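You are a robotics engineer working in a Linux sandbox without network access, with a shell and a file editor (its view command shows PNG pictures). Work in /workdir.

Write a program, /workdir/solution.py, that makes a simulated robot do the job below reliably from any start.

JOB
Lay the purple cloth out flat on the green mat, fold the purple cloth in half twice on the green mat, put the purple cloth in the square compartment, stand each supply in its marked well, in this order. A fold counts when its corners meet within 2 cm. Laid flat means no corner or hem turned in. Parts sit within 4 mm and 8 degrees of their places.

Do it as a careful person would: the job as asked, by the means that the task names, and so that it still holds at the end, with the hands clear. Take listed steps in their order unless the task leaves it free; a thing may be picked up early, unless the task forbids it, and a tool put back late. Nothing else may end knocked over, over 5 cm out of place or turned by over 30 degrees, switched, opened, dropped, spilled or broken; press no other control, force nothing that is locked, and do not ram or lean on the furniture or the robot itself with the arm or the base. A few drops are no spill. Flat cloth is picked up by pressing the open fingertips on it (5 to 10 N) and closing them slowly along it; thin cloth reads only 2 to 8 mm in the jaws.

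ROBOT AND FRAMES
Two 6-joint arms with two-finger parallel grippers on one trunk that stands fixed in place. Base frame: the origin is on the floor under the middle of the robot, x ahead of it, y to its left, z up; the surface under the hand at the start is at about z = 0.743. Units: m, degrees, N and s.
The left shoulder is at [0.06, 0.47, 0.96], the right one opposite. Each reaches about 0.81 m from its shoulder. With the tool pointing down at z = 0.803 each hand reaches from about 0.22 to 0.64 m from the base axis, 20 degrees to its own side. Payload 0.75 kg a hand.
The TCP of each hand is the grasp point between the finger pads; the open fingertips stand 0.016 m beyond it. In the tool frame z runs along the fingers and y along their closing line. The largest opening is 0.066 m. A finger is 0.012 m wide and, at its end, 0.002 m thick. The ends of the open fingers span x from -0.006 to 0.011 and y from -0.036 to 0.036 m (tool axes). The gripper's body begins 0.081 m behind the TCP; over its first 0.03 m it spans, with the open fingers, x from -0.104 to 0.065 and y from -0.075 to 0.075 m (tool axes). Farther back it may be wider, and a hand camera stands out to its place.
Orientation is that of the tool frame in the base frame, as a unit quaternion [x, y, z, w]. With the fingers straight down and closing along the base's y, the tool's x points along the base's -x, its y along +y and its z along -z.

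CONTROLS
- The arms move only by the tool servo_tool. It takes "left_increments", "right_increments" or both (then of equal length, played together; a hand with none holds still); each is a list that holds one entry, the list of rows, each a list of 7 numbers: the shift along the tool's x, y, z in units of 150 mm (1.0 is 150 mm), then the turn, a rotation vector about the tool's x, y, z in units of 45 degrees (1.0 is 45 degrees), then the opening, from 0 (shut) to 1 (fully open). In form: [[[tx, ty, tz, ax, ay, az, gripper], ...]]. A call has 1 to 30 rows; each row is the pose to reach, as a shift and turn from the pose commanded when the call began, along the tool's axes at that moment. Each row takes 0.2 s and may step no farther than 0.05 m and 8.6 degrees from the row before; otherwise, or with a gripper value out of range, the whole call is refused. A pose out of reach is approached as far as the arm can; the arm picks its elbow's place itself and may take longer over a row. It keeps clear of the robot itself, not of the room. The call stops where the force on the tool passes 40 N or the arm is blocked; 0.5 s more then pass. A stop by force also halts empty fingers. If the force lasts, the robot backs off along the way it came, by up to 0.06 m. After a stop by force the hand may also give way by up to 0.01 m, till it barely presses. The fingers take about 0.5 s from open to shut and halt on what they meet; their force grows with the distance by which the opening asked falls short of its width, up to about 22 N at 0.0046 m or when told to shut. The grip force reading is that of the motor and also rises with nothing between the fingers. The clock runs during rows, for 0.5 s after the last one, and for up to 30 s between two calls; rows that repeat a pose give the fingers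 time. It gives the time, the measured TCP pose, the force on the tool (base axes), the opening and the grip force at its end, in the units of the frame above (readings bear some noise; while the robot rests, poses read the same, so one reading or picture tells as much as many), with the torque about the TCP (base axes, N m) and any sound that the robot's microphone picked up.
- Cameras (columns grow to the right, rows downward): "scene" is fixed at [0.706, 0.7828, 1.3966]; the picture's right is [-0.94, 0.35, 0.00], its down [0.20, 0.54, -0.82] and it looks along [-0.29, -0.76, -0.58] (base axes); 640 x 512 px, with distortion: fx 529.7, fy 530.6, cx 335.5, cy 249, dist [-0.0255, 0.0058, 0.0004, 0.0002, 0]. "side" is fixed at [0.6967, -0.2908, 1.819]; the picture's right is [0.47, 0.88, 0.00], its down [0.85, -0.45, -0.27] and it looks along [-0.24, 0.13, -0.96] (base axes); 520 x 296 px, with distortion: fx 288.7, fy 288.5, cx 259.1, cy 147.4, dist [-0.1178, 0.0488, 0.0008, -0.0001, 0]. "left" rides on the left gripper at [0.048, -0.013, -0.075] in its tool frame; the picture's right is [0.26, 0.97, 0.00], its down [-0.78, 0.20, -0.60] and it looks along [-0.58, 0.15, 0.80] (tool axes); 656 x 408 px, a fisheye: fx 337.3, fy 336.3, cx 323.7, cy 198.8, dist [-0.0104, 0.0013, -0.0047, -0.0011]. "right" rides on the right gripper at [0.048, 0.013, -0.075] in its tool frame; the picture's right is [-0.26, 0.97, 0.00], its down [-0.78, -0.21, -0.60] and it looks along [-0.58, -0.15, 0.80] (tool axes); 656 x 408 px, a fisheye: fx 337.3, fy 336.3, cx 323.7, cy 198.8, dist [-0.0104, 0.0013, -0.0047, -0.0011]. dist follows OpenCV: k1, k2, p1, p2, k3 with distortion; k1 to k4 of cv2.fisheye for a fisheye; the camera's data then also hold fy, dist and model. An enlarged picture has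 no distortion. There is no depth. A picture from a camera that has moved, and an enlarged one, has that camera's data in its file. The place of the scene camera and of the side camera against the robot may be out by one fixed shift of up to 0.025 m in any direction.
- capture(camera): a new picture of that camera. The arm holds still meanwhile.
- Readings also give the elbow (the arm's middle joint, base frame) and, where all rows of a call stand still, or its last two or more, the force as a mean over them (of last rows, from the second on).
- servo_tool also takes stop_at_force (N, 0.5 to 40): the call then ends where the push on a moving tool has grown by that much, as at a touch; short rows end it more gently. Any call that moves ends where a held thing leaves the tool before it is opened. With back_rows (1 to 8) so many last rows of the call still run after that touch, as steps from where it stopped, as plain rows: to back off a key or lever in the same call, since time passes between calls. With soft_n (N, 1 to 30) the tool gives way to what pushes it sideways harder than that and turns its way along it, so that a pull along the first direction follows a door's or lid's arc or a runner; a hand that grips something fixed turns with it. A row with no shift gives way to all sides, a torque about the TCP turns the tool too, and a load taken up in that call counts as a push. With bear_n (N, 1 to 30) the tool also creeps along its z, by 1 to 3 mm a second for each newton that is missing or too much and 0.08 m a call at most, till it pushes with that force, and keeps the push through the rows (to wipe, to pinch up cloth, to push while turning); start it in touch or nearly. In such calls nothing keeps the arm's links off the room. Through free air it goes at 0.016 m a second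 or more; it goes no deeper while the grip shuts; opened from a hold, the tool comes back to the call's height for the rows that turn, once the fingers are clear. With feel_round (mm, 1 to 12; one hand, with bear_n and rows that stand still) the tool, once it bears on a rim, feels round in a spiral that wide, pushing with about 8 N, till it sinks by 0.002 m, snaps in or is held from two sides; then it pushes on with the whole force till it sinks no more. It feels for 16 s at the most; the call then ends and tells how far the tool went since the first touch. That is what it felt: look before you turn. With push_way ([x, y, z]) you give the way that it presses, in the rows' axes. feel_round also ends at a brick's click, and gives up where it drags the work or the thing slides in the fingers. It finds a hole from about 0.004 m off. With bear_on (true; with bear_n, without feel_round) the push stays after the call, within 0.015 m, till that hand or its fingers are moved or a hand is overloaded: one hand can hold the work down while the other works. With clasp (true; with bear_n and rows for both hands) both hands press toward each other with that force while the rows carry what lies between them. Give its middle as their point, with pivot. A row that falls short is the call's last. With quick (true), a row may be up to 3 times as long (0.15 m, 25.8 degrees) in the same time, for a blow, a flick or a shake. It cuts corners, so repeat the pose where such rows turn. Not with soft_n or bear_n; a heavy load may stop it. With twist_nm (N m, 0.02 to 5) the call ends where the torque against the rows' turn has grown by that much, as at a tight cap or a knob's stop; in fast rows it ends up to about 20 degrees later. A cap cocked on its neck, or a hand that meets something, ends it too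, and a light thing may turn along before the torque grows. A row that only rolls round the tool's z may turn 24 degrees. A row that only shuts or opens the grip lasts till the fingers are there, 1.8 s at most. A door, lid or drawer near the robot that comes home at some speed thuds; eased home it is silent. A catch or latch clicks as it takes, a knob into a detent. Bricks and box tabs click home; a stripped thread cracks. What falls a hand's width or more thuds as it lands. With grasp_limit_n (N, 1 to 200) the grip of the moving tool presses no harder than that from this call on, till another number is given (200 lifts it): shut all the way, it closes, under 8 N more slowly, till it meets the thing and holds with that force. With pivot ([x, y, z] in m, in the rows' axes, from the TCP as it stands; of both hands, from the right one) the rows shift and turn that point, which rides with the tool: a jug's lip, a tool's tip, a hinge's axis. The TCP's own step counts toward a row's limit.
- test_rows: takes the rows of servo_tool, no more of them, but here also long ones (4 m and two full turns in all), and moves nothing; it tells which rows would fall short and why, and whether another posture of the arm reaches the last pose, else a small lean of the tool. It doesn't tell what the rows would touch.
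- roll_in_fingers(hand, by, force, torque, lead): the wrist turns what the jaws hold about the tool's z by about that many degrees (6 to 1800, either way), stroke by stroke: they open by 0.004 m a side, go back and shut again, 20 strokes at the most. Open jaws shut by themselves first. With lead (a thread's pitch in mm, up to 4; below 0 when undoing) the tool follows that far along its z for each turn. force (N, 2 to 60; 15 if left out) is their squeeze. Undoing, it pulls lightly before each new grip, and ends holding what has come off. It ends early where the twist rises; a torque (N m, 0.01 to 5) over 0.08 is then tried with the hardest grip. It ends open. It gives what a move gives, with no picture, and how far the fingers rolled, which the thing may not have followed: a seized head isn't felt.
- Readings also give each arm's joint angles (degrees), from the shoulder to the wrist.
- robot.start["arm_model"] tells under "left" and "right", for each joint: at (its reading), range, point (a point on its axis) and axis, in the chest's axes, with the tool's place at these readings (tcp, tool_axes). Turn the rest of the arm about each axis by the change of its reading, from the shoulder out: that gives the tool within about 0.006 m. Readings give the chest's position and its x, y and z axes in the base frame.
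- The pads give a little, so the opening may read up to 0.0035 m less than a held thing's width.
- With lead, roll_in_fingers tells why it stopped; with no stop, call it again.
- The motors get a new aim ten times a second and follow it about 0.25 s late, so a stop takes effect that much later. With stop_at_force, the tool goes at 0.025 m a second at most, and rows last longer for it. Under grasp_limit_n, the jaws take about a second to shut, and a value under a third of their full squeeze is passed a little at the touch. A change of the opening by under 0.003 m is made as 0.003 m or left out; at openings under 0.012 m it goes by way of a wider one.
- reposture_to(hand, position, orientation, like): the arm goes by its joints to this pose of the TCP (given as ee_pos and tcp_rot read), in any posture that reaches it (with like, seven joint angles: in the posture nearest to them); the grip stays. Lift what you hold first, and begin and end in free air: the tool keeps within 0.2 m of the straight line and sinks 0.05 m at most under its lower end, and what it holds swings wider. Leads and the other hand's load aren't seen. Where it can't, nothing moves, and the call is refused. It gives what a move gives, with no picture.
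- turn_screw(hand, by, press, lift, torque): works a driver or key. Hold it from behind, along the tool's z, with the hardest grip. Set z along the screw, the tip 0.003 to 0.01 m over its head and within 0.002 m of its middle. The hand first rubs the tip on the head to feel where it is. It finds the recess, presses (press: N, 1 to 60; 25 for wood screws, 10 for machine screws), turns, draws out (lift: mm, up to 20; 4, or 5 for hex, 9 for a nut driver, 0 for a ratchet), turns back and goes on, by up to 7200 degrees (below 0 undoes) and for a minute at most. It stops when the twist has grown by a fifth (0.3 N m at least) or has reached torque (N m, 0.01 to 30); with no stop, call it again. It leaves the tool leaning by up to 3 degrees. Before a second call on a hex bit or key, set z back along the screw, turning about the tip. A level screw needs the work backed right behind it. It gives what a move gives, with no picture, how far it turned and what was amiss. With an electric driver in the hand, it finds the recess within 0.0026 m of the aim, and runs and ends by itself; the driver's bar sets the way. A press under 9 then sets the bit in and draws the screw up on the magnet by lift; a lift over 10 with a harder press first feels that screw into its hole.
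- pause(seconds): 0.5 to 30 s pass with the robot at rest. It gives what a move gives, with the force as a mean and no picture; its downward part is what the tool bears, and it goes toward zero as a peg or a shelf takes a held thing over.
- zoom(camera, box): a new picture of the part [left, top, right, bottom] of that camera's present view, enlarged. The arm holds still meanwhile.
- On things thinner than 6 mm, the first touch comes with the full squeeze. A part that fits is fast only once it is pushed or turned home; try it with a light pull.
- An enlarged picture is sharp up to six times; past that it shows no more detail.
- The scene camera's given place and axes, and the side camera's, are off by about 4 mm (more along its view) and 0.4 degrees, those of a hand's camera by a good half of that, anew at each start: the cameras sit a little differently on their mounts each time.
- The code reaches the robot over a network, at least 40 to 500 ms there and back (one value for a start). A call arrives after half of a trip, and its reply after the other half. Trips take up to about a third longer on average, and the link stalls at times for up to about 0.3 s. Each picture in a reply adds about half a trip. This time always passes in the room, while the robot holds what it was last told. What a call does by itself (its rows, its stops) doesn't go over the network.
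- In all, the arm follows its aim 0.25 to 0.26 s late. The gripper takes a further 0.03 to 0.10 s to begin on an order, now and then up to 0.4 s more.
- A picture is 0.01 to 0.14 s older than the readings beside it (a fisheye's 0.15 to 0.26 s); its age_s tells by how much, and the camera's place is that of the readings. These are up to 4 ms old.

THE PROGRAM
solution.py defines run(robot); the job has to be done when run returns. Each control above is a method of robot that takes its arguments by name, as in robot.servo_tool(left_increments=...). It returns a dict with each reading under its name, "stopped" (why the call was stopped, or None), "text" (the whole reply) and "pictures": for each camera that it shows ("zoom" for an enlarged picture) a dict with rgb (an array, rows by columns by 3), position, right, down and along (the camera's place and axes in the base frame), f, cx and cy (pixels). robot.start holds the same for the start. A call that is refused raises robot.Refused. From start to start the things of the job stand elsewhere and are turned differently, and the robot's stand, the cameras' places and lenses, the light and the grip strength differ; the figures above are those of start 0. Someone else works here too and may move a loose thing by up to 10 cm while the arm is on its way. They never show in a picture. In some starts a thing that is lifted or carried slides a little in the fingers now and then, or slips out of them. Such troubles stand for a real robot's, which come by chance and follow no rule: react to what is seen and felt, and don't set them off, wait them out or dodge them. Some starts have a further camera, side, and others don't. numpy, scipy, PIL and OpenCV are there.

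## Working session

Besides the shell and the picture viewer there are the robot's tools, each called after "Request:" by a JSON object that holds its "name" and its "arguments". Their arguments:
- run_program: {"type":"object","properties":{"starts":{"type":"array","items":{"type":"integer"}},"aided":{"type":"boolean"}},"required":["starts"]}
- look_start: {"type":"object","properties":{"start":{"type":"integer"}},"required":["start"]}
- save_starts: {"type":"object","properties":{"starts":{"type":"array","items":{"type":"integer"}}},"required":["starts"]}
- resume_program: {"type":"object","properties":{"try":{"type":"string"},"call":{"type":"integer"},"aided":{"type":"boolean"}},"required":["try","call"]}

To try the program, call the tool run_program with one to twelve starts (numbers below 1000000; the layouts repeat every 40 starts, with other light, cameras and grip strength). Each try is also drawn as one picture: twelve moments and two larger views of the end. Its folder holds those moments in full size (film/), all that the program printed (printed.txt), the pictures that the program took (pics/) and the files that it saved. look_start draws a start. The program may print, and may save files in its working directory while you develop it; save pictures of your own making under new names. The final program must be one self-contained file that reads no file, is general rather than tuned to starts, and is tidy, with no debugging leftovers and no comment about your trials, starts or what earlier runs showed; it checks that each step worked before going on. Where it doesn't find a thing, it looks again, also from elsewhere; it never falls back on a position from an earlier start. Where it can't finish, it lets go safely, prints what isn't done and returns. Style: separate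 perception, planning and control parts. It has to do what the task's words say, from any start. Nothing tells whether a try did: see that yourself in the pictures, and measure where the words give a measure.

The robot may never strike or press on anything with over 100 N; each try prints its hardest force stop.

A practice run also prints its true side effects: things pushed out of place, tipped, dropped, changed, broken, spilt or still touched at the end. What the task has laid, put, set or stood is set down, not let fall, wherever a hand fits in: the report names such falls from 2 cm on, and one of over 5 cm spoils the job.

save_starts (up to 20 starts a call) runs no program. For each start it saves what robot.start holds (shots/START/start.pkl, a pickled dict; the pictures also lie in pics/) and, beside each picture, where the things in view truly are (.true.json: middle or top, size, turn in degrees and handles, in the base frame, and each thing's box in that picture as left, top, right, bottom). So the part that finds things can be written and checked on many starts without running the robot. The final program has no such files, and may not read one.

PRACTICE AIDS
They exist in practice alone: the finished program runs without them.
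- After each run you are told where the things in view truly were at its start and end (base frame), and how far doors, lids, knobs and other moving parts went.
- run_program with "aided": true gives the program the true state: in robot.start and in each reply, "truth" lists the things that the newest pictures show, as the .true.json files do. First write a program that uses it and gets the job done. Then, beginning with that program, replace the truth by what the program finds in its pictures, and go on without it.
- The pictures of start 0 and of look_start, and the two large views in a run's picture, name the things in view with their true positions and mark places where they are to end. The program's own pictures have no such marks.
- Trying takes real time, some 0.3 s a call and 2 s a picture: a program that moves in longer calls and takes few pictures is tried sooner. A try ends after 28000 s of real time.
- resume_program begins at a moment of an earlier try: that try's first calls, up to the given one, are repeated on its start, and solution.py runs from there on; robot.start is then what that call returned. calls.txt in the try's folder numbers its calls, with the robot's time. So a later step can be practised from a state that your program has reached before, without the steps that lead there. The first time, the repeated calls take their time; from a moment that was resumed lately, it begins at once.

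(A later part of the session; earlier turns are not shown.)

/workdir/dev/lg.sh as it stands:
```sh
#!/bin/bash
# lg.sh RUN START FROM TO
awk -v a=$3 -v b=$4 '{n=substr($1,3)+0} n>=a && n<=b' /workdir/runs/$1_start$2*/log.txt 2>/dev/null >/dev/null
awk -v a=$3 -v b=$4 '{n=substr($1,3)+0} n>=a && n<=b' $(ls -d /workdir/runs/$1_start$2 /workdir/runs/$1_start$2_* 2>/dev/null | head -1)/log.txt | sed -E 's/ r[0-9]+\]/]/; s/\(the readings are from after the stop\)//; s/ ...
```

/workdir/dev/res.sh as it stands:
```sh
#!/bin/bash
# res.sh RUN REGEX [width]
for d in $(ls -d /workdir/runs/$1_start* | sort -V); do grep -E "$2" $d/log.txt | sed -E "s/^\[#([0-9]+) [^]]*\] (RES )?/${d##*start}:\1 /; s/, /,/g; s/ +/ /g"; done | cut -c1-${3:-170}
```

```bash
cd /workdir/dev; ./res.sh 055 "released|shut2|hang2|seen|evened|slid \d|RES slid [0-9]+ \[\[|top|dragged|SETBACK|RES box" 190
```

```text
400:65 REPLY servo_tool ['stopped in row 6 (left hand): the held thing left the tool; the commanded pose is now the measured one']
400:156 REPLY servo_tool ['stopped in row 1 (left hand): the held thing left the tool; the commanded pose is now the measured one']
400:211 REPLY servo_tool ['stopped in row 11 (left hand): the held thing left the tool; the commanded pose is now the measured one']
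400:225 released [[1,-4,6,1],[1,-10,26,2]]
400:225 SETBACK the cloth is out of reach ['fold_twice','fold_in_half','aimed_hold','facing_hold']
400:270 REPLY servo_tool ['stopped in row 6 (right hand): the held thing left the tool; the commanded pose is now the measured one']
400:306 REPLY servo_tool ['stopped in row 6 (right hand): the held thing left the tool; the commanded pose is now the measured one']
 self.follow(self.route(stops,pace),opening,rest,**options)
401:48 REPLY servo_tool ['stopped in row 6 (left hand): the held thing left the tool; the commanded pose is now the measured one']
401:65 REPLY servo_tool ['stopped in row 6 (left hand): the held thing left the tool; the commanded pose is now the measured one']
401:82 REPLY servo_tool ['stopped in row 6 (right hand): the held thing left the tool; the commanded pose is now the measured one']
401:99 REPLY servo_tool ['stopped in row 6 (left hand): the held thing left the tool; the commanded pose is now the measured one']
401:121 REPLY servo_tool ['stopped in row 6 (left hand): the held thing left the tool; the commanded pose is now the measured one']
401:168 REPLY servo_tool ['stopped in row 11 (left hand): the held thing left the tool; the commanded pose is now the measured one']
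401:182 released [[0,6,7,1],[-4,11,12,10]]
401:199 REPLY servo_tool ['stopped in row 10 (left hand): the held thing left the tool; the commanded pose is now the measured one']
401:202 shut2 [4.0,3.2] z [8,2] along [-137,-147,132,139] lat [79,77,81,85] up [1,-4,5,8]
401:204 hang2 [4.0,3.2] z [206,202] along [-23,1,7,11] lat [77,73,80,87] up [-135,-154,-136,-139]
401:212 seen 25 [10,13] 0.97 [181,166,163,172] [[15,5,7,4],[3,4,2,3]]
401:213 evened 26 [[-1,-5,12],[-11,-8,1],[4,3,2],[8,10,4]]
401:227 SETBACK the corners of the second fold do not meet ['fold_twice','check_corners']
401:241 REPLY servo_tool ['stopped in row 6 (left hand): the held thing left the tool; the commanded pose is now the measured one']
401:242 REPLY servo_tool ['stopped in row 1 (left hand): the held thing left the tool; the commanded pose is now the measured one']
401:360 released [[5,-13,1,1],[-4,-10,8,1]]
401:360 SETBACK the corners of the first fold do not meet ['fold_twice']
401:373 REPLY servo_tool ['stopped in row 6 (right hand): the held thing left the tool; the commanded pose is now the measured one']
401:374 REPLY servo_tool ['stopped in row 1 (left hand): the held thing left the tool; the commanded pose is now the measured one']
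401:392 REPLY servo_tool ['stopped in row 6 (left hand): the held thing left the tool; the commanded pose is now the measured one']
401:394 REPLY servo_tool ['stopped in row 1 (right hand): the held thing left the tool; the commanded pose is now the measured one']
401:413 REPLY servo_tool ['stopped in row 6 (left hand): the held thing left the tool; the commanded pose is now the measured one']
 self.follow(self.route(stops,pace),opening,rest,**options)
403:63 REPLY servo_tool ['stopped in row 6 (right hand): the held thing left the tool; the commanded pose is now the measured one']
403:101 REPLY servo_tool ['stopped in row 6 (left hand): the held thing left the tool; the commanded pose is now the measured one']
403:151 released [[13,16,18,4],[0,2,2,1]]
403:169 shut2 [9.8,3.1] z [5,2] along [-128,-144,138,140] lat [69,82,82,81] up [14,0,-3,-2]
403:171 hang2 [6.7,3.1] z [172,169] along [-24,-2,-3,29] lat [71,72,79,85] up [-127,-155,-135,-136]
403:177 seen 25 [5,8] 0.95 [179,162,166,174] [[12,2,1,7],[4,7,3,3]]
403:178 evened 29 [[7,-13,19],[-15,-3,3],[4,6,5],[5,9,3]]
403:189 SETBACK the corners of the second fold do not meet ['fold_twice','check_corners']
403:226 REPLY servo_tool ['stopped in row 6 (right hand): the held thing left the tool; the commanded pose is now the measured one']
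403:392 REPLY servo_tool ['stopped in row 6 (right hand): the held thing left the tool; the commanded pose is now the measured one']
 rig.go(stops)
 self.follow(self.route(stops,pace),opening,rest,**options)
405:33 REPLY servo_tool ['stopped in row 6 (left hand): the held thing left the tool; the commanded pose is now the measured one']
405:158 released [[-3,-5,9,8],[2,-7,17,1]]
405:173 shut2 [4.8,3.4] z [5,2] along [-140,-136,137,128] lat [87,84,89,88] up [8,7,-2,15]
405:175 hang2 [4.0,3.2] z [182,181] along [-13,-6,10,33] lat [86,83,82,69] up [-141,-140,-144,-126]
405:181 seen 5 [1,3] 0.92 [170,170,170,171] [[2,2,4,3],[2,2,2,2]]
405:182 evened 49 [[-15,6,7],[-8,2,8],[-7,2,1],[31,-11,1]]
405:198 slid 47 [[-14,6,8],[-8,3,8],[-7,2,1],[30,-10,1]]
405:198 top 21
405:208 dragged 16 [[-1,4,17],[2,0,15],[-1,-1,5],[-1,-4,3]]
405:213 box -13
405:213 seen 8 [3,3] 0.94 [170,172,166,169] [[4,4,3,2],[2,2,2,2]]
405:214 evened 16 [[-1,4,17],[2,0,15],[-1,-1,5],[-1,-4,3]]
405:344 REPLY servo_tool ['stopped in row 4 (right hand): the force on the tool passed its limit at 40 N (the readings are from after the stop); the commanded pose is now the measured one']
405:344 SETBACK an arm met an obstacle ['stow_supply','stand_in_well','enter_well','follow','send','rows_played']
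406:49 REPLY servo_tool ['stopped in row 6 (right hand): the held thing left the tool; the commanded pose is now the measured one']
406:112 REPLY servo_tool ['stopped in row 6 (right hand): the held thing left the tool; the commanded pose is now the measured one']
406:115 REPLY servo_tool ['stopped in row 4 (left hand): the held thing left the tool; the commanded pose is now the measured one']
406:134 REPLY servo_tool ['stopped in row 4 (left hand): the force on the tool passed its limit at 40 N (the readings are from after the stop); the commanded pose is now the measured one']
406:134 SETBACK an arm met an obstacle ['unfold','pick_up','travel','go','follow','send','rows_played']
406:158 REPLY servo_tool ['stopped in row 5 (left hand): the force on the tool passed its limit at 40 N (the readings are from after the stop); the commanded pose is now the measured one']
406:158 SETBACK an arm met an obstacle ['unfold','spread','travel','go','follow','send','rows_played']
406:159 REPLY servo_tool ['stopped in row 5 (left hand): the force on the tool passed its limit at 40 N (the readings are from after the stop); the commanded pose is now the measured one']
406:159 SETBACK an arm met an obstacle ['unfold','spread','travel','go','follow','send','rows_played','put_cloth_away','lay_flat','recover','go','follow','send','rows_played']
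406:160 REPLY servo_tool ['stopped in row 5 (left hand): the force on the tool passed its limit at 40 N (the readings are from after the stop); the commanded pose is now the measured one']
406:160 SETBACK an arm met an obstacle ['unfold','spread','travel','go','follow','send','rows_played','put_cloth_away','lay_flat','recover','go','follow','send','rows_played','run','put_clot
406:161 REPLY servo_tool ['stopped in row 6 (left hand): the force on the tool passed its limit at 40 N (the readings are from after the stop); the commanded pose is now the measured one']
408:52 REPLY servo_tool ['stopped in row 6 (right hand): the held thing left the tool; the commanded pose is now the measured one']
408:101 released [[-3,6,3,1],[1,3,5,1]]
408:117 shut2 [4.6,4.3] z [6,1] along [-139,-146,137,138] lat [80,77,85,85] up [-1,-2,-2,1]
408:119 hang2 [4.6,4.3] z [181,186] along [-28,-2,-3,16] lat [70,58,72,77] up [-143,-161,-144,-144]
408:125 seen 27 [6,10] 0.98 [179,161,166,179] [[13,4,6,3],[3,4,2,3]]
408:126 evened 30 [[-5,-4,5],[-12,-10,1],[6,4,6],[11,9,1]]
408:138 SETBACK the corners of the second fold do not meet ['fold_twice','check_corners']
408:274 REPLY servo_tool ['stopped in row 6 (right hand): the held thing left the tool; the commanded pose is now the measured one']
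 self.follow(self.route(stops,pace),opening,rest,**options)
410:31 REPLY servo_tool ['stopped in row 6 (left hand): the held thing left the tool; the commanded pose is now the measured one']
410:86 REPLY servo_tool ['stopped in row 6 (left hand): the held thing left the tool; the commanded pose is now the measured one']
410:142 released [[1,12,16,1],[-1,4,4,4]]
410:161 shut2 [3.6,3.3] z [5,2] along [-133,-147,137,140] lat [81,80,83,84] up [13,-2,1,1]
410:163 hang2 [3.6,3.3] z [186,183] along [-17,-2,6,9] lat [76,70,80,87] up [-137,-158,-140,-136]
410:169 seen 29 [0,12] 0.96 [178,170,164,172] [[13,4,5,2],[2,2,2,4]]
410:170 evened 26 [[-3,-5,18],[-12,-4,1],[4,1,1],[11,9,1]]
410:175 REPLY servo_tool ['stopped in row 11 (right hand): the held thing left the tool; the commanded pose is now the measured one']
410:183 SETBACK the corners of the second fold do not meet ['fold_twice','check_corners']
410:223 REPLY servo_tool ['stopped in row 6 (left hand): the held thing left the tool; the commanded pose is now the measured one']
410:373 released [[4,-4,3,1],[0,-5,4,1]]
410:392 REPLY servo_tool ['stopped in row 11 (left hand): the held thing left the tool; the commanded pose is now the measured one']
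410:395 shut2 [3.3,3.9] z [6,3] along [-142,-141,149,135] lat [79,80,76,80] up [-1,-3,-3,0]
410:397 hang2 [3.3,3.9] z [195,204] along [-3,10,19,17] lat [68,62,43,66] up [-147,-144,-166,-143]
410:405 seen 32 [13,0] 0.96 [175,163,166,180] [[14,4,12,5],[5,3,5,2]]
410:406 evened 35 [[0,5,6],[2,5,1],[-14,-16,3],[12,6,1]]
410:412 REPLY servo_tool ['stopped in row 11 (right hand): the held thing left the tool; the commanded pose is now the measured one']
410:420 SETBACK the corners of the second fold do not meet ['fold_twice','check_corners']
411:50 REPLY servo_tool ['stopped in row 6 (right hand): the held thing left the tool; the commanded pose is now the measured one']
411:115 REPLY servo_tool ['stopped in row 11 (left hand): the held thing left the tool; the commanded pose is now the measured one']
411:129 released [[3,9,17,1],[-1,3,8,7]]
411:146 REPLY servo_tool ['stopped in row 11 (right hand): the held thing left the tool; the commanded pose is now the measured one']
411:149 shut2 [3.7,3.4] z [9,2] along [-135,-143,135,137] lat [85,88,87,88] up [12,-4,3,4]
411:151 hang2 [3.7,3.4] z [195,199] along [-37,0,24,30] lat [73,77,72,78] up [-131,-162,-134,-136]
411:159 seen 19 [15,1] 0.98 [176,178,166,181] [[7,11,3,1],[3,9,2,3]]
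411:160 evened 27 [[2,5,18],[-18,0,1],[7,-4,2],[9,-2,1]]
411:172 SETBACK the corners of the second fold do not meet ['fold_twice','check_corners']
411:264 REPLY servo_tool ['stopped in row 11 (left hand): the held thing left the tool; the commanded pose is now the measured one']
411:278 released [[-5,11,7,1],[19,8,1,1]]
411:293 REPLY servo_tool ['stopped in row 8 (left hand): the held thing left the tool; the commanded pose is now the measured one']
411:296 shut2 [8.7,3.1] z [7,4] along [-140,-151,141,144] lat [77,72,80,67] up [3,-4,-4,-3]
411:298 hang2 [8.1,3.1] z [199,199] along [6,-19,1,13] lat [72,-14,-18,58] up [-140,-194,-190,-149]
411:306 seen 1000 [15,38] 0.52 [207,232,207,232] [[65,63,45,6],[61,43,25,42]]
411:307 evened 123 [[35,56,4],[-32,-46,4],[-26,-51,-2],[24,42,3]]
411:308 SETBACK the corners of the second fold do not meet ['fold_twice','check_corners']
411:321 REPLY servo_tool ['stopped in row 1 (right hand): the held thing left the tool; the commanded pose is now the measured one']
411:353 REPLY servo_tool ['stopped in row 6 (left hand): the held thing left the tool; the commanded pose is now the measured one']
411:373 REPLY servo_tool ['stopped in row 6 (left hand): the held thing left the tool; the commanded pose is now the measured one']
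411:472 REPLY servo_tool ['stopped in row 11 (right hand): the held thing left the tool; the commanded pose is now the measured one']
411:486 released [[1,2,17,1],[-1,-3,4,1]]
413:88 REPLY servo_tool ['stopped in row 11 (left hand): the held thing left the tool; the commanded pose is now the measured one']
413:102 released [[-2,6,3,1],[0,4,12,1]]
413:118 REPLY servo_tool ['stopped in row 11 (left hand): the held thing left the tool; the commanded pose is now the measured one']
413:121 shut2 [3.6,4.0] z [6,3] along [-135,-145,139,140] lat [91,88,84,86] up [-1,-3,-3,9]
413:123 hang2 [3.6,4.0] z [197,195] along [-6,-8,6,20] lat [86,73,84,87] up [-138,-158,-142,-141]
413:131 seen 17 [11,3] 0.97 [171,165,166,171] [[10,4,5,4],[2,2,3,2]]
413:132 evened 23 [[-1,2,5],[-12,-5,1],[5,-2,3],[8,4,1]]
413:146 slid 24 [[-1,2,5],[-12,-6,1],[4,-2,3],[8,5,1]]
413:146 top 25
413:152 REPLY servo_tool ['stopped in row 6 (right hand): the held thing left the tool; the commanded pose is now the measured one']
413:157 dragged 21 [[10,1,9],[-11,-4,7],[1,0,5],[1,4,3]]
413:163 box -3
413:163 seen 23 [22,6] 0.98 [172,157,162,182] [[6,5,4,9],[3,5,2,2]]
413:164 evened 21 [[9,1,9],[-10,-5,7],[1,0,5],[0,4,3]]
413:178 SETBACK the corners of the second fold do not meet ['stow_cloth','check_corners']
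413:212 REPLY servo_tool ['stopped in row 6 (right hand): the held thing left the tool; the commanded pose is now the measured one']
413:215 REPLY servo_tool ['stopped in row 4 (left hand): the held thing left the tool; the commanded pose is now the measured one']
413:252 REPLY servo_tool ['stopped in row 4 (right hand): the held thing left the tool; the commanded pose is now the measured one']
413:286 REPLY servo_tool ['stopped in row 10 (right hand): the arm was blocked; the commanded pose is now the measured one']
413:286 SETBACK an arm met an obstacle ['unfold','spread','travel','go','follow','send','rows_played']
413:301 REPLY servo_tool ['stopped in row 9 (right hand): the arm was blocked; the commanded pose is now the measured one']
413:301 SETBACK an arm met an obstacle ['unfold','trail','go','follow','send','rows_played']
413:315 REPLY servo_tool ['stopped in row 6 (right hand): the force on the tool passed its limit at 40 N (the readings are from after the stop); the commanded pose is now the measured one']
413:315 SETBACK an arm met an obstacle ['unfold','trail','go','follow','send','rows_played']
413:330 REPLY servo_tool ['stopped in row 4 (right hand): the force on the tool passed its limit at 40 N (the readings are from after the stop); the commanded pose is now the measured one']
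413:330 SETBACK an arm met an obstacle ['unfold','trail','go','follow','send','rows_played']
413:341 REPLY servo_tool ['stopped in row 11 (right hand): the held thing left the tool; the commanded pose is now the measured one']
413:342 REPLY servo_tool ['stopped in row 1 (right hand): the held thing left the tool; the commanded pose is now the measured one']
413:345 REPLY servo_tool ['stopped in row 4 (right hand): the force on the tool passed its limit at 40 N (the readings are from after the stop); the commanded pose is now the measured one']
413:345 SETBACK an arm met an obstacle ['unfold','trail','go','follow','send','rows_played']
413:357 REPLY servo_tool ['stopped in row 11 (right hand): the held thing left the tool; the commanded pose is now the measured one']
413:358 REPLY servo_tool ['stopped in row 1 (right hand): the held thing left the tool; the commanded pose is now the measured one']
413:361 REPLY servo_tool ['stopped in row 4 (right hand): the force on the tool passed its limit at 40 N (the readings are from after the stop); the commanded pose is now the measured one']
413:361 SETBACK an arm met an obstacle ['unfold','trail','go','follow','send','rows_played']
413:373 REPLY servo_tool ['stopped in row 4 (right hand): the held thing left the tool; the commanded pose is now the measured one']
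413:377 REPLY servo_tool ['stopped in row 4 (right hand): the force on the tool passed its limit at 40 N (the readings are from after the stop); the commanded pose is now the measured one']
413:377 SETBACK an arm met an obstacle ['unfold','trail','go','follow','send','rows_played']
 self.follow(self.route(stops,pace),opening,rest,**options)
 rig.go(stops)
 self.follow(self.route(stops,pace),opening,rest,**options)
416:49 REPLY servo_tool ['stopped in row 6 (right hand): the held thing left the tool; the commanded pose is now the measured one']
416:83 REPLY servo_tool ['stopped in row 6 (right hand): the held thing left the tool; the commanded pose is now the measured one']
416:135 REPLY servo_tool ['stopped in row 6 (left hand): the held thing left the tool; the commanded pose is now the measured one']
416:182 REPLY servo_tool ['stopped in row 11 (left hand): the held thing left the tool; the commanded pose is now the measured one']
416:196 released [[1,-3,6,4],[-2,-6,8,1]]
416:213 shut2 [4.0,3.4] z [6,2] along [-140,-137,145,139] lat [84,86,78,80] up [2,0,-3,4]
416:215 hang2 [3.6,3.4] z [181,175] along [-12,9,16,28] lat [91,91,73,85] up [-134,-132,-156,-132]
416:221 seen 30 [15,2] 0.98 [176,163,168,179] [[14,5,4,5],[5,2,2,2]]
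416:222 evened 25 [[2,7,7],[3,6,5],[-12,-14,2],[7,2,1]]
416:233 SETBACK the corners of the second fold do not meet ['fold_twice','check_corners']
416:244 REPLY servo_tool ['stopped in row 6 (right hand): the held thing left the tool; the commanded pose is now the measured one']
416:259 REPLY servo_tool ['stopped in row 6 (right hand): the held thing left the tool; the commanded pose is now the measured one']
416:329 REPLY servo_tool ['stopped in row 6 (right hand): the held thing left the tool; the commanded pose is now the measured one']
416:385 REPLY servo_tool ['stopped in row 6 (left hand): the held thing left the tool; the commanded pose is now the measured one']
 self.follow(self.route(stops,pace),opening,rest,**options)
417:50 REPLY servo_tool ['stopped in row 6 (right hand): the held thing left the tool; the commanded pose is now the measured one']
417:70 REPLY servo_tool ['stopped in row 6 (right hand): the held thing left the tool; the commanded pose is now the measured one']
417:114 REPLY servo_tool ['stopped in row 11 (right hand): the held thing left the tool; the commanded pose is now the measured one']
417:128 released [[-2,6,8,6],[0,1,15,1]]
417:149 shut2 [4.0,4.0] z [4,2] along [-131,-140,139,139] lat [92,88,82,82] up [5,0,-2,11]
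417:151 hang2 [3.7,3.7] z [181,178] along [-31,-16,-4,17] lat [78,72,69,94] up [-128,-153,-151,-126]
417:157 seen 28 [20,15] 0.98 [184,166,169,180] [[24,0,5,6],[11,3,4,12]]
417:158 evened 47 [[3,8,9],[-15,-11,7],[-7,-17,1],[19,20,1]]
417:164 REPLY servo_tool ['stopped in row 7 (right hand): the held thing left the tool; the commanded pose is now the measured one']
417:172 SETBACK the corners of the second fold do not meet ['fold_twice','check_corners']
417:203 REPLY servo_tool ['stopped in row 6 (left hand): the held thing left the tool; the commanded pose is now the measured one']
417:223 REPLY servo_tool ['stopped in row 6 (left hand): the held thing left the tool; the commanded pose is now the measured one']
417:318 released [[2,-6,20,7],[5,-6,11,5]]
417:336 shut2 [4.0,2.5] z [5,2] along [-137,-132,148,138] lat [80,80,72,70] up [17,4,3,9]
417:338 hang2 [4.0,2.5] z [187,186] along [-14,-2,13,22] lat [83,80,82,83] up [-139,-134,-147,-133]
417:344 seen 15 [1,8] 0.96 [178,161,163,173] [[11,1,2,6],[3,2,2,3]]
417:345 evened 35 [[-8,-5,24],[-4,-7,9],[-4,3,1],[15,8,1]]
417:358 slid 34 [[-7,-4,24],[-4,-7,9],[-4,4,1],[14,9,1]]
417:358 top 25
417:368 dragged 28 [[0,-6,28],[4,-6,15],[-1,5,5],[-2,6,3]]
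417:373 box -6
417:373 seen 11 [5,7] 0.95 [176,165,163,164] [[7,14,5,1],[4,6,3,2]]
417:374 evened 27 [[2,-5,27],[5,-6,16],[-3,5,5],[-3,6,3]]
 self.follow(self.route(stops,pace),opening,rest,**options)
419:31 REPLY servo_tool ['stopped in row 6 (left hand): the held thing left the tool; the commanded pose is now the measured one']
419:32 REPLY servo_tool ['stopped in row 1 (left hand): the held thing left the tool; the commanded pose is now the measured one']
419:51 REPLY servo_tool ['stopped in row 6 (left hand): the held thing left the tool; the commanded pose is now the measured one']
419:69 REPLY servo_tool ['stopped in row 6 (right hand): the held thing left the tool; the commanded pose is now the measured one']
419:122 REPLY servo_tool ['stopped in row 11 (left hand): the held thing left the tool; the commanded pose is now the measured one']
419:136 released [[-2,3,8,1],[-6,1,8,1]]
419:157 shut2 [10.7,3.3] z [6,1] along [-141,-143,141,142] lat [87,86,80,84] up [3,-3,-3,5]
419:159 hang2 [4.1,3.3] z [187,183] along [-11,-3,9,19] lat [85,72,79,85] up [-142,-160,-139,-139]
419:165 seen 19 [13,1] 0.97 [170,169,172,182] [[11,3,5,4],[2,2,2,2]]
419:166 evened 31 [[-5,2,8],[-16,-7,1],[8,-1,1],[13,5,2]]
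419:171 REPLY servo_tool ['stopped in row 11 (right hand): the held thing left the tool; the commanded pose is now the measured one']
419:179 SETBACK the corners of the second fold do not meet ['fold_twice','check_corners']
419:198 REPLY servo_tool ['stopped in row 6 (right hand): the held thing left the tool; the commanded pose is now the measured one']
419:199 REPLY servo_tool ['stopped in row 1 (left hand): the held thing left the tool; the commanded pose is now the measured one']
419:240 REPLY servo_tool ['stopped in row 6 (right hand): the held thing left the tool; the commanded pose is now the measured one']
419:278 REPLY servo_tool ['stopped in row 11 (right hand): the held thing left the tool; the commanded pose is now the measured one']
419:292 released [[-3,-2,5,1],[-9,4,9,9]]
419:307 REPLY servo_tool ['stopped in row 11 (right hand): the held thing left the tool; the commanded pose is now the measured one']
419:310 shut2 [4.1,4.1] z [7,1] along [-142,-140,132,135] lat [87,86,80,91] up [1,-3,5,4]
419:312 hang2 [4.1,4.1] z [196,202] along [-12,-3,9,17] lat [80,78,74,81] up [-147,-147,-141,-146]
419:320 seen 6 [-2,3] 0.96 [166,172,172,172] [[2,4,6,4],[2,2,3,3]]
419:321 evened 23 [[-8,1,4],[-4,2,1],[-1,-8,1],[14,5,4]]
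419:334 slid 22 [[-8,1,5],[-5,2,1],[-1,-8,1],[13,6,4]]
419:334 top 22
419:344 dragged 23 [[1,-2,20],[2,0,18],[-2,-9,19],[-1,10,6]]
419:349 box 0
419:349 seen 20 [19,13] 0.98 [173,166,162,171] [[5,6,2,6],[3,3,3,3]]
419:350 evened 22 [[12,1,12],[-2,-1,18],[-6,-9,17],[-4,10,6]]
419:362 SETBACK the corners of the second fold do not meet ['stow_cloth','check_corners']
419:373 REPLY servo_tool ['stopped in row 6 (right hand): the held thing left the tool; the commanded pose is now the measured one']
419:406 REPLY servo_tool ['stopped in row 6 (right hand): the held thing left the tool; the commanded pose is now the measured one']grep: warning: stray \ before d
grep: warning: stray \ before d
grep: warning: stray \ before d
grep: warning: stray \ before d
grep: warning: stray \ before d
grep: warning: stray \ before d
grep: warning: stray \ before d
grep: warning: stray \ before d
grep: warning: stray \ before d
grep: warning: stray \ before d
grep: warning: stray \ before d
grep: warning: stray \ before d
```

```bash
cd /workdir/dev; ./res.sh 052 "RES +(shut2|hang2|evened|variant)" 150 2>/dev/null; echo; ./res.sh 054 "RES" 150 | head -30; grep -n "RUCK\|PINCH_" old/src_run052/*.py | head -20; grep -n -A12 "^def pinch" old/src_run052/75*; grep -n -B1 -A8 "FIRST_FOLD =" src/50*
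```

```text
360:0 variant [65,40]
360:231 shut2 [3.0,2.7] z [6,3] along [-138,-146,149,135] lat [89,84,73,72] up [-1,-4,-4,13]
360:234 hang2 [3.0,2.7] z [196,200] along [-26,0,13,33] lat [78,61,59,67] up [-144,-162,-161,-134]
360:243 evened 22 [[6,10,8],[-9,-6,1],[-6,-8,1],[10,4,1]]
361:0 variant [65,44]
361:135 shut2 [8.8,3.1] z [5,3] along [-140,-144,140,143] lat [85,82,81,82] up [0,-3,-3,5]
361:138 hang2 [8.5,3.1] z [182,174] along [-12,-1,-1,31] lat [87,79,88,89] up [-138,-153,-133,-136]
361:145 evened 36 [[0,3,6],[-18,-16,1],[11,5,5],[8,7,3]]
361:182 evened 29 [[10,4,10],[-11,-15,12],[2,5,6],[-1,6,5]]
362:0 variant [65,44]
364:0 variant [65,44]
364:190 shut2 [4.0,3.2] z [6,1] along [-135,-144,139,138] lat [84,82,85,86] up [4,-3,-3,4]
364:193 hang2 [4.0,3.2] z [178,178] along [-26,6,5,17] lat [73,70,79,84] up [-129,-156,-145,-139]
364:200 evened 22 [[4,4,12],[-11,-8,2],[1,0,3],[6,5,1]]
364:237 evened 26 [[13,4,13],[-9,-7,6],[-3,0,7],[-2,2,3]]
364:241 evened 26 [[13,4,13],[-9,-7,6],[-3,0,7],[-2,2,3]]
365:0 variant [65,44]
365:135 shut2 [4.4,4.4] z [4,2] along [-135,-154,139,139] lat [74,70,85,88] up [2,-2,-2,3]
365:138 hang2 [4.2,4.0] z [180,182] along [-19,-7,-4,19] lat [80,54,81,81] up [-135,-171,-143,-143]
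365:145 evened 49 [[6,5,6],[-27,-19,1],[7,4,3],[13,9,1]]
366:0 variant [65,40]
366:215 shut2 [4.2,5.2] z [5,1] along [-138,-138,146,132] lat [86,87,76,71] up [1,-2,-2,20]
366:218 hang2 [4.0,5.1] z [184,186] along [-16,1,4,29] lat [83,74,64,68] up [-141,-138,-159,-135]
366:225 evened 20 [[2,6,8],[4,4,1],[-10,-10,5],[5,1,1]]
366:260 evened 29 [[9,7,9],[9,5,3],[-13,-10,17],[-5,-1,3]]
367:0 variant [65,44]
367:163 shut2 [4.0,4.0] z [6,2] along [-131,-136,142,143] lat [92,94,81,82] up [6,-3,-3,-1]
367:166 hang2 [4.0,4.0] z [184,185] along [-18,3,6,7] lat [79,80,74,79] up [-139,-146,-147,-146]
367:173 evened 16 [[2,4,13],[-2,4,1],[-2,-7,2],[3,0,1]]
367:213 evened 28 [[18,2,16],[-2,3,6],[-8,-5,5],[-7,1,3]]
367:217 evened 28 [[18,2,16],[-2,3,6],[-8,-5,5],[-7,1,3]]
369:0 variant [65,40]
369:137 shut2 [4.3,3.1] z [7,10] along [-125,-115,145,135] lat [86,103,69,75] up [-7,-8,1,0]
369:140 hang2 [4.3,3.1] z [198,201] along [-27,6,29,33] lat [71,87,68,74] up [-136,-128,-136,-131]
369:149 evened 19 [[-3,-5,9],[4,11,1],[-3,-6,1],[2,0,1]]
369:182 evened 35 [[21,4,9],[3,9,3],[-11,-7,5],[-12,-5,3]]
370:0 variant [65,44]
370:234 shut2 [3.7,3.4] z [6,2] along [-137,-146,139,138] lat [84,80,81,81] up [5,-2,0,2]
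370:237 hang2 [3.7,3.4] z [183,182] along [-3,1,10,13] lat [83,56,79,85] up [-136,-167,-140,-133]
370:244 evened 40 [[4,6,12],[-20,-18,1],[5,5,3],[11,8,2]]
373:0 variant [65,44]
373:170 shut2 [3.4,3.9] z [7,2] along [-140,-136,144,139] lat [86,84,77,74] up [0,-3,-1,12]
373:173 hang2 [3.4,3.7] z [183,184] along [-17,-8,12,26] lat [82,78,64,70] up [-144,-142,-160,-140]
373:180 evened 19 [[0,5,7],[2,2,3],[-9,-9,1],[6,2,1]]
373:216 evened 28 [[7,9,10],[8,4,8],[-12,-11,7],[-3,-1,3]]
373:220 evened 28 [[7,9,10],[8,4,8],[-12,-11,7],[-3,-1,3]]
374:0 variant [65,44]
374:196 shut2 [3.4,4.7] z [6,5] along [-123,-146,141,142] lat [73,83,80,80] up [14,-4,-4,-1]
374:199 hang2 [3.4,4.7] z [198,199] along [-30,-1,-1,19] lat [67,58,74,79] up [-129,-167,-137,-141]
374:208 evened 42 [[13,-8,21],[-24,-12,1],[6,7,13],[6,13,4]]
379:0 variant [65,44]
379:191 shut2 [4.0,4.3] z [5,1] along [-140,-138,141,133] lat [90,89,88,83] up [0,-2,-1,15]
379:194 hang2 [4.0,4.3] z [181,181] along [-18,1,3,36] lat [89,81,84,76] up [-141,-143,-145,-129]
379:201 evened 13 [[-2,2,7],[-2,-1,3],[-4,-3,1],[8,3,1]]
379:236 evened 30 [[18,9,13],[-3,-5,8],[-7,-2,6],[-7,-1,3]]

365:4 tilts [22,6] [391,-70,743]
365:6 edge left 2
365:7 edge right -1
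365:19 rucked [58.1,58.3] z [4,3] along [-154,-165,159,162] lat [86,86,85,88] up [2,-2,-2,3]
365:25 F touch [(12.9,58.3,-0.1,np.float64(4.3)),(14.9,58.3,-0.1,np.float64(2.7))]
365:27 F 30 [(12.9,30.1,-0.4,np.float64(4.2)),(13.1,28.6,-0.0,np.float64(2.6))]
365:30 F 10 [(5.9,10.3,-0.6,np.float64(4.5)),(7.3,9.2,-0.2,np.float64(2.3))]
365:32 F 0 [(5.6,4.0,-0.4,np.float64(4.3)),(8.3,3.5,-0.0,np.float64(2.3))]
365:34 shut [4.0,3.5] z [4,2] along [-131,-145,137,138] lat [82,83,85,88] up [2,-2,-2,3]
365:36 hang2 [4.0,3.5] z [197,202] along [-26,-14,-6,20] lat [82,80,77,78] up [-128,-145,-142,-142]
365:39 laid 18 [[-3,-2,9],[-8,2,4],[0,-5,2],[10,4,1]]
365:39 top laid 48
365:42 top open 30
365:49 folded 18 [[-2,-2,9],[-8,2,4],[-1,-5,2],[10,4,1]]
365:49 top parked 22
365:50 nip 0 0
365:53 F touch [(19.6,38.3,4.3,np.float64(1.9))]
365:54 F stroke [(20.4,11.0,7.9,np.float64(2.3))]
365:55 stroke 18 [[-1,-2,9],[-8,2,4],[0,-5,2],[10,4,1]]
365:55 top 34
365:56 F shut [(18.6,7.7,8.0,np.float64(2.7))]
365:57 shut 18 [[-1,-2,9],[-8,2,4],[0,-5,2],[10,4,1]]
365:59 F lift [(0.6,3.7,0.0,np.float64(33.0))]
365:60 lift 18 [[-1,-1,9],[-8,2,4],[0,-4,2],[10,4,1]]
old/src_run052/50_cloth_plan.py:20:PINCH_INSETS = {1: (0.017, 0.017), 2: (0.02, 0.015)}
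old/src_run052/75_cloth_moves.py:10:PINCH_OPENING = {1: 0.046, 2: 0.058}
old/src_run052/75_cloth_moves.py:11:PINCH_FORCE = 7.5
old/src_run052/75_cloth_moves.py:12:RUCK_OPENINGS = (0.065, 0.044)
old/src_run052/75_cloth_moves.py:13:RUCK_FORCE = 11.0
old/src_run052/75_cloth_moves.py:14:RUCK_LIFT = 0.007
old/src_run052/75_cloth_moves.py:246:    touch(rig, hold, RUCK_FORCE)
old/src_run052/75_cloth_moves.py:247:    rig.grip(hold, np.linspace(*RUCK_OPENINGS, 6)[1:])
old/src_run052/75_cloth_moves.py:248:    rises = {h: np.pad(UP * RUCK_LIFT, (0, 3)) - rig.give(h, RUCK_FORCE) for h in hold}
old/src_run052/75_cloth_moves.py:249:    rig.work({h: [0.6 * rise] + [rise] * 4 for h, rise in rises.items()}, [RUCK_OPENINGS[1]] * 3 + [PINCH_OPENING[2]])
old/src_run052/77_cloth_steps.py:16:def lift_by_pinch(rig, hold, opening=PINCH_OPENING[1], force=PRESS_FORCE):
old/src_run052/77_cloth_steps.py:123:    opening = RUCK_OPENINGS[0] if layers > 1 else PINCH_OPENING[1]
old/src_run052/77_cloth_steps.py:125:        hold = aimed_hold(rig, shape, crease_ends(shape, layers), np.add(PINCH_INSETS[layers], 0.002 * attempt), opening)
old/src_run052/77_cloth_steps.py:130:            pinch(rig, hold, PINCH_FORCE + 2 * attempt)
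253:def pinch(rig, hold, force):
254-    """Press the open fingertips on the cloth and close them along it, which raises a ridge between the jaws."""
255-    touch(rig, hold, force)
256-    rig.grip(hold, np.linspace(max(rig.opening[h] for h in hold), 0.010, 12)[1:])
257-    rig.work({h: [-rig.give(h, force * ease) for ease in (0.2, 0.4, 0.6, 0.8)] for h in hold}, 0.0)
258-
259-
260-def unpinch(rig, hold, force):
261-    """Smooth the ridge out again by opening the fingers on the cloth."""
262-    rig.work({h: [rig.give(h, force)] * 14 for h in hold}, np.linspace(0.0, 0.064, 14).clip(0.008))
263-    park(rig)
264-
265-
26-Fold = collections.namedtuple("Fold", "layers insets ridge roll leaving")
27:FIRST_FOLD = Fold(1, (0.017, 0.017), 0.016, -18.0, ((0.012, 0.002, 0.0), (0.02, 0.006, 0.002), (0.028, 0.012, 0.008),
28-                                                    (0.034, 0.02, 0.02), (0.034, 0.03, 0.05)))
29-SECOND_FOLD = Fold(2, (0.02, 0.015), 0.028, 0.0, [(width, 0.0, 0.0) for width in np.linspace(0.008, 0.044, 6)])
30-
31-
32-def work_centre(mat):
33-    """The place on the mat for the open cloth that both arms reach best."""
34-    return np.array([np.clip(0.46, mat[0] - 0.022, mat[0] + 0.026), mat[1] + 0.02, MAT_Z])
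35-
```

```bash
cd /workdir/dev; ./lg.sh 055 406 112 161 170 | grep -v "step\|edge" | tail -22; ./lg.sh 055 413 252 332 170 | grep -v "step\|edge" | tail -24; ./lg.sh 055 400 200 226 170 | grep -v "step\|edge"; ls ../runs/055_start413/d_* ../runs/055_start406/d_* | tr '\n' ' ' | sed 's/..\/runs\/055_start//g'
```

```text
[#116 192s] RES nipped [('l', 0.0, 22, 23), ('r', 2.0, 22, 16)]
[#124 202s] RES 3 after hem: area 1.01 open 0.97  [[-127, -146, 1], [178, -130, 1], [180, 184, 6], [-139, 183, 11]]
[#131 213s]   force {'l': [0.6, 0.4, 3.2], 'r': [0.5, 0.2, 2.6]} [array([-7.7,  3.8,  8.7]), array([-10.3,  -5.1,   9. ])] level [-1.0, -0.4]
[#134 218s]  ['stopped in row 4 (left hand): F 40 N ']
[#134 218s] RES SETBACK an arm met an obstacle ['unfold', 'pick_up', 'travel', 'go', 'follow', 'send', 'rows_played']
[#141 227s] RES 4 after hem: area 0.99 open 0.94  [[-94, -145, 1], [200, -101, 1], [185, 182, 1], [-126, 181, 12]]
[#147 242s]  ['right hand out of reach, approached as far as the arm can: row 2 (row 2: joint 2 at its end (1 is at the shoulder); short by 0.014 m and 6.0 degrees)']
[#148 243s]  ['right hand out of reach, approached as far as the arm can: row 1 (row 1: joint 2 at its end (1 is at the shoulder); short by 0.012 m and 6.0 degrees)']
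[#149 244s]  ['right hand out of reach, approached as far as the arm can: row 1 (row 1: joint 2 at its end (1 is at the shoulder); short by 0.005 m and 3.0 degrees)']
[#150 245s]  ['right hand out of reach, approached as far as the arm can: row 1 (row 1: joint 2 at its end (1 is at the shoulder); short by 0.005 m and 3.0 degrees)']
[#151 246s]  ['right hand out of reach, approached as far as the arm can: row 1 (row 1: joint 2 at its end (1 is at the shoulder); short by 0.004 m and 2.0 degrees)']
[#152 247s]  ['right hand out of reach, approached as far as the arm can: row 1 (row 1: joint 2 at its end (1 is at the shoulder); short by 0.004 m and 1.0 degrees)']
[#154 249s]   force {'l': [1.2, -2.7, 2.4], 'r': [-4.2, -13.1, 3.1]} [array([-7. ,  6.6,  9.4]), array([2.6, 5.6, 6. ])] level [0.3, 1.4]
[#157 254s] RES nipped [('l', 1.7, 30, 10), ('r', 2.3, 35, 12)]
[#158 256s]  ['stopped in row 5 (left hand): F 40 N ']
[#158 256s] RES SETBACK an arm met an obstacle ['unfold', 'spread', 'travel', 'go', 'follow', 'send', 'rows_played']
[#159 258s]  ['stopped in row 5 (left hand): F 40 N ']
[#159 258s] RES SETBACK an arm met an obstacle ['unfold', 'spread', 'travel', 'go', 'follow', 'send', 'rows_played', 'put_cloth_away', 'lay_flat', 'recover', 'go', 'follo
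[#160 259s]  ['stopped in row 5 (left hand): F 40 N ']
[#160 259s] RES SETBACK an arm met an obstacle ['unfold', 'spread', 'travel', 'go', 'follow', 'send', 'rows_played', 'put_cloth_away', 'lay_flat', 'recover', 'go', 'follo
[#161 261s]  ['stopped in row 6 (left hand): F 40 N ']
[#161 261s] END
[#253 422s] RES nipped [('l', 2.3, 26, 38), ('r', 0.0, 22, 19)]
[#261 433s] RES 4 after hem: area 0.94 open 0.9  [[87, -159, 1], [148, 164, 1], [-167, 195, 16], [-201, -89, 3]]
[#267 443s]   force {'l': [0.4, -0.8, 1.2], 'r': [0.8, -0.4, 0.2]} [array([-0.6,  1.8, 12.8]), array([ 0.2, -0.4, 14.4])] level [1.6, 0.5]
[#270 448s] RES nipped [('l', 1.7, 30, 0), ('r', 0.7, 30, 0)]
[#276 456s] RES 5 after hem: area 0.94 open 0.9  [[87, -159, 1], [145, 165, 1], [-176, 201, 2], [-184, -106, 2]]
[#282 466s]   force {'l': [-0.0, -0.1, 1.3], 'r': [-0.1, 0.3, 2.5]} [array([ 0.8,  0.6, 11.1]), array([ 0.8, -1.8, 13.6])] level [1.7, 0.2]
[#285 472s] RES nipped [('l', 1.7, 22, 0), ('r', 1.7, 22, 0)]
[#286 474s]  ['stopped in row 10 (right hand): the arm was blocked']
[#286 474s] RES SETBACK an arm met an obstacle ['unfold', 'spread', 'travel', 'go', 'follow', 'send', 'rows_played']
[#293 486s] RES 6 after hem: area 0.25 open 0.25  [[0, -143, 1], [-62, 97, 1], [-32, 131, 18], [-82, -117, 57]]
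[#297 494s]   force {'r': [0.4, -0.4, 3.7]} [array([-6. , -5. ,  8.7])] level [-0.0]
[#300 502s] RES hauled [0.003]
[#301 504s]  ['stopped in row 9 (right hand): the arm was blocked']
[#301 504s] RES SETBACK an arm met an obstacle ['unfold', 'trail', 'go', 'follow', 'send', 'rows_played']
[#308 514s] RES 7 after hem: area 0.17 open 0.17  [[-3, -142, 4], [14, 0, 1], [-40, 39, 2], [-73, -76, 33]]
[#311 521s]   force {'r': [0.3, 1.0, 8.0]} [array([-8.7, -8.4, 12.7])] level [-0.0]
[#314 528s] RES hauled [0.0046]
[#315 530s]  ['stopped in row 6 (right hand): F 40 N ']
[#315 530s] RES SETBACK an arm met an obstacle ['unfold', 'trail', 'go', 'follow', 'send', 'rows_played']
[#322 538s] RES 8 after hem: area 0.17 open 0.17  [[-17, -128, 1], [14, 0, 1], [-49, 35, 2], [-44, -90, 10]]
[#326 547s]   force {'r': [1.1, 1.0, 6.9]} [array([ 1. ,  0.9, 10.5])] level [0.1]
[#329 554s] RES hauled [0.0066]
[#330 556s]  ['stopped in row 4 (right hand): F 40 N ']
[#330 556s] RES SETBACK an arm met an obstacle ['unfold', 'trail', 'go', 'follow', 'send', 'rows_played']
[#200 323s]   force {'l': [1.4, -0.5, 4.7], 'r': [0.7, 0.6, 4.4]} [array([-1.6,  1.1,  6.3]), array([-10. ,  -6.1,   8.8])] level [-0.1, 0.4]
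[#204 329s] RES   smoothed 1 [[7, 0, 2, 3], [2, 3, 4, 4]] [334, 331, 330, 331] open 0.97 17 [17, 4, 13, 8] shear 0 -8
[#204 329s] CHECKPOINT flat
[#204 329s] RES tilts [0, 0] [518, -11, 743]
[#210 339s]   force {'l': [0.1, -0.6, 1.9], 'r': [0.6, 1.1, 1.2]} [array([-0.2,  0.4,  8.8]), array([-2.3, -1.6, 10.5])] level [0.1, 0.1]
[#211 343s]  ['stopped in row 11 (left hand): the held thing left the tool']
[#214 346s] RES  shut1 [2.6, 2.3] z [4, 6] along [-151, 149, 146, -149] lat [-173, -164, 168, 159] up [-1, 8, 3, 12]
[#216 348s] RES  hang1 [2.6, 2.3] z [189, 183] along [-9, 23, 8, -20] lat [-170, -164, 167, 158] up [-156, -151, -146, -146]
[#224 363s] CHECKPOINT F1
[#224 363s] RES fold1 [336, 166, 333, 167] [[7, 3, 1, 2], [3, 2, 3, 5]]
[#225 363s] RES released [[1, -4, 6, 1], [1, -10, 26, 2]]
[#225 363s] RES SETBACK the cloth is out of reach ['fold_twice', 'fold_in_half', 'aimed_hold', 'facing_hold']
406/d_026_heap.png 406/d_042_skew.png 406/d_060_hem.png 406/d_079_smooth0.png 406/d_094_smooth1.png 406/d_102_hem.png 406/d_124_hem.png 406/d_141_hem.png 413/d_026_heap.png 413/d_043_hem.png 413/d_064_smooth0.png 413/d_081_flat.png 413/d_101_F1.png 413/d_131_F2.png 413/d_133_even.png 413/d_135_slid.png 413/d_145_slid.png 413/d_163_box.png 413/d_165_even.png 413/d_184_skew.png 413/d_204_hem.png 413/d_224_hem.png 413/d_242_hem.png 413/d_261_hem.png 413/d_276_hem.png 413/d_293_trail.png 413/d_308_trail.png 413/d_322_trail.png 413/d_337_trail.png 413/d_352_trail.png 413/d_368_trail.png 
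```

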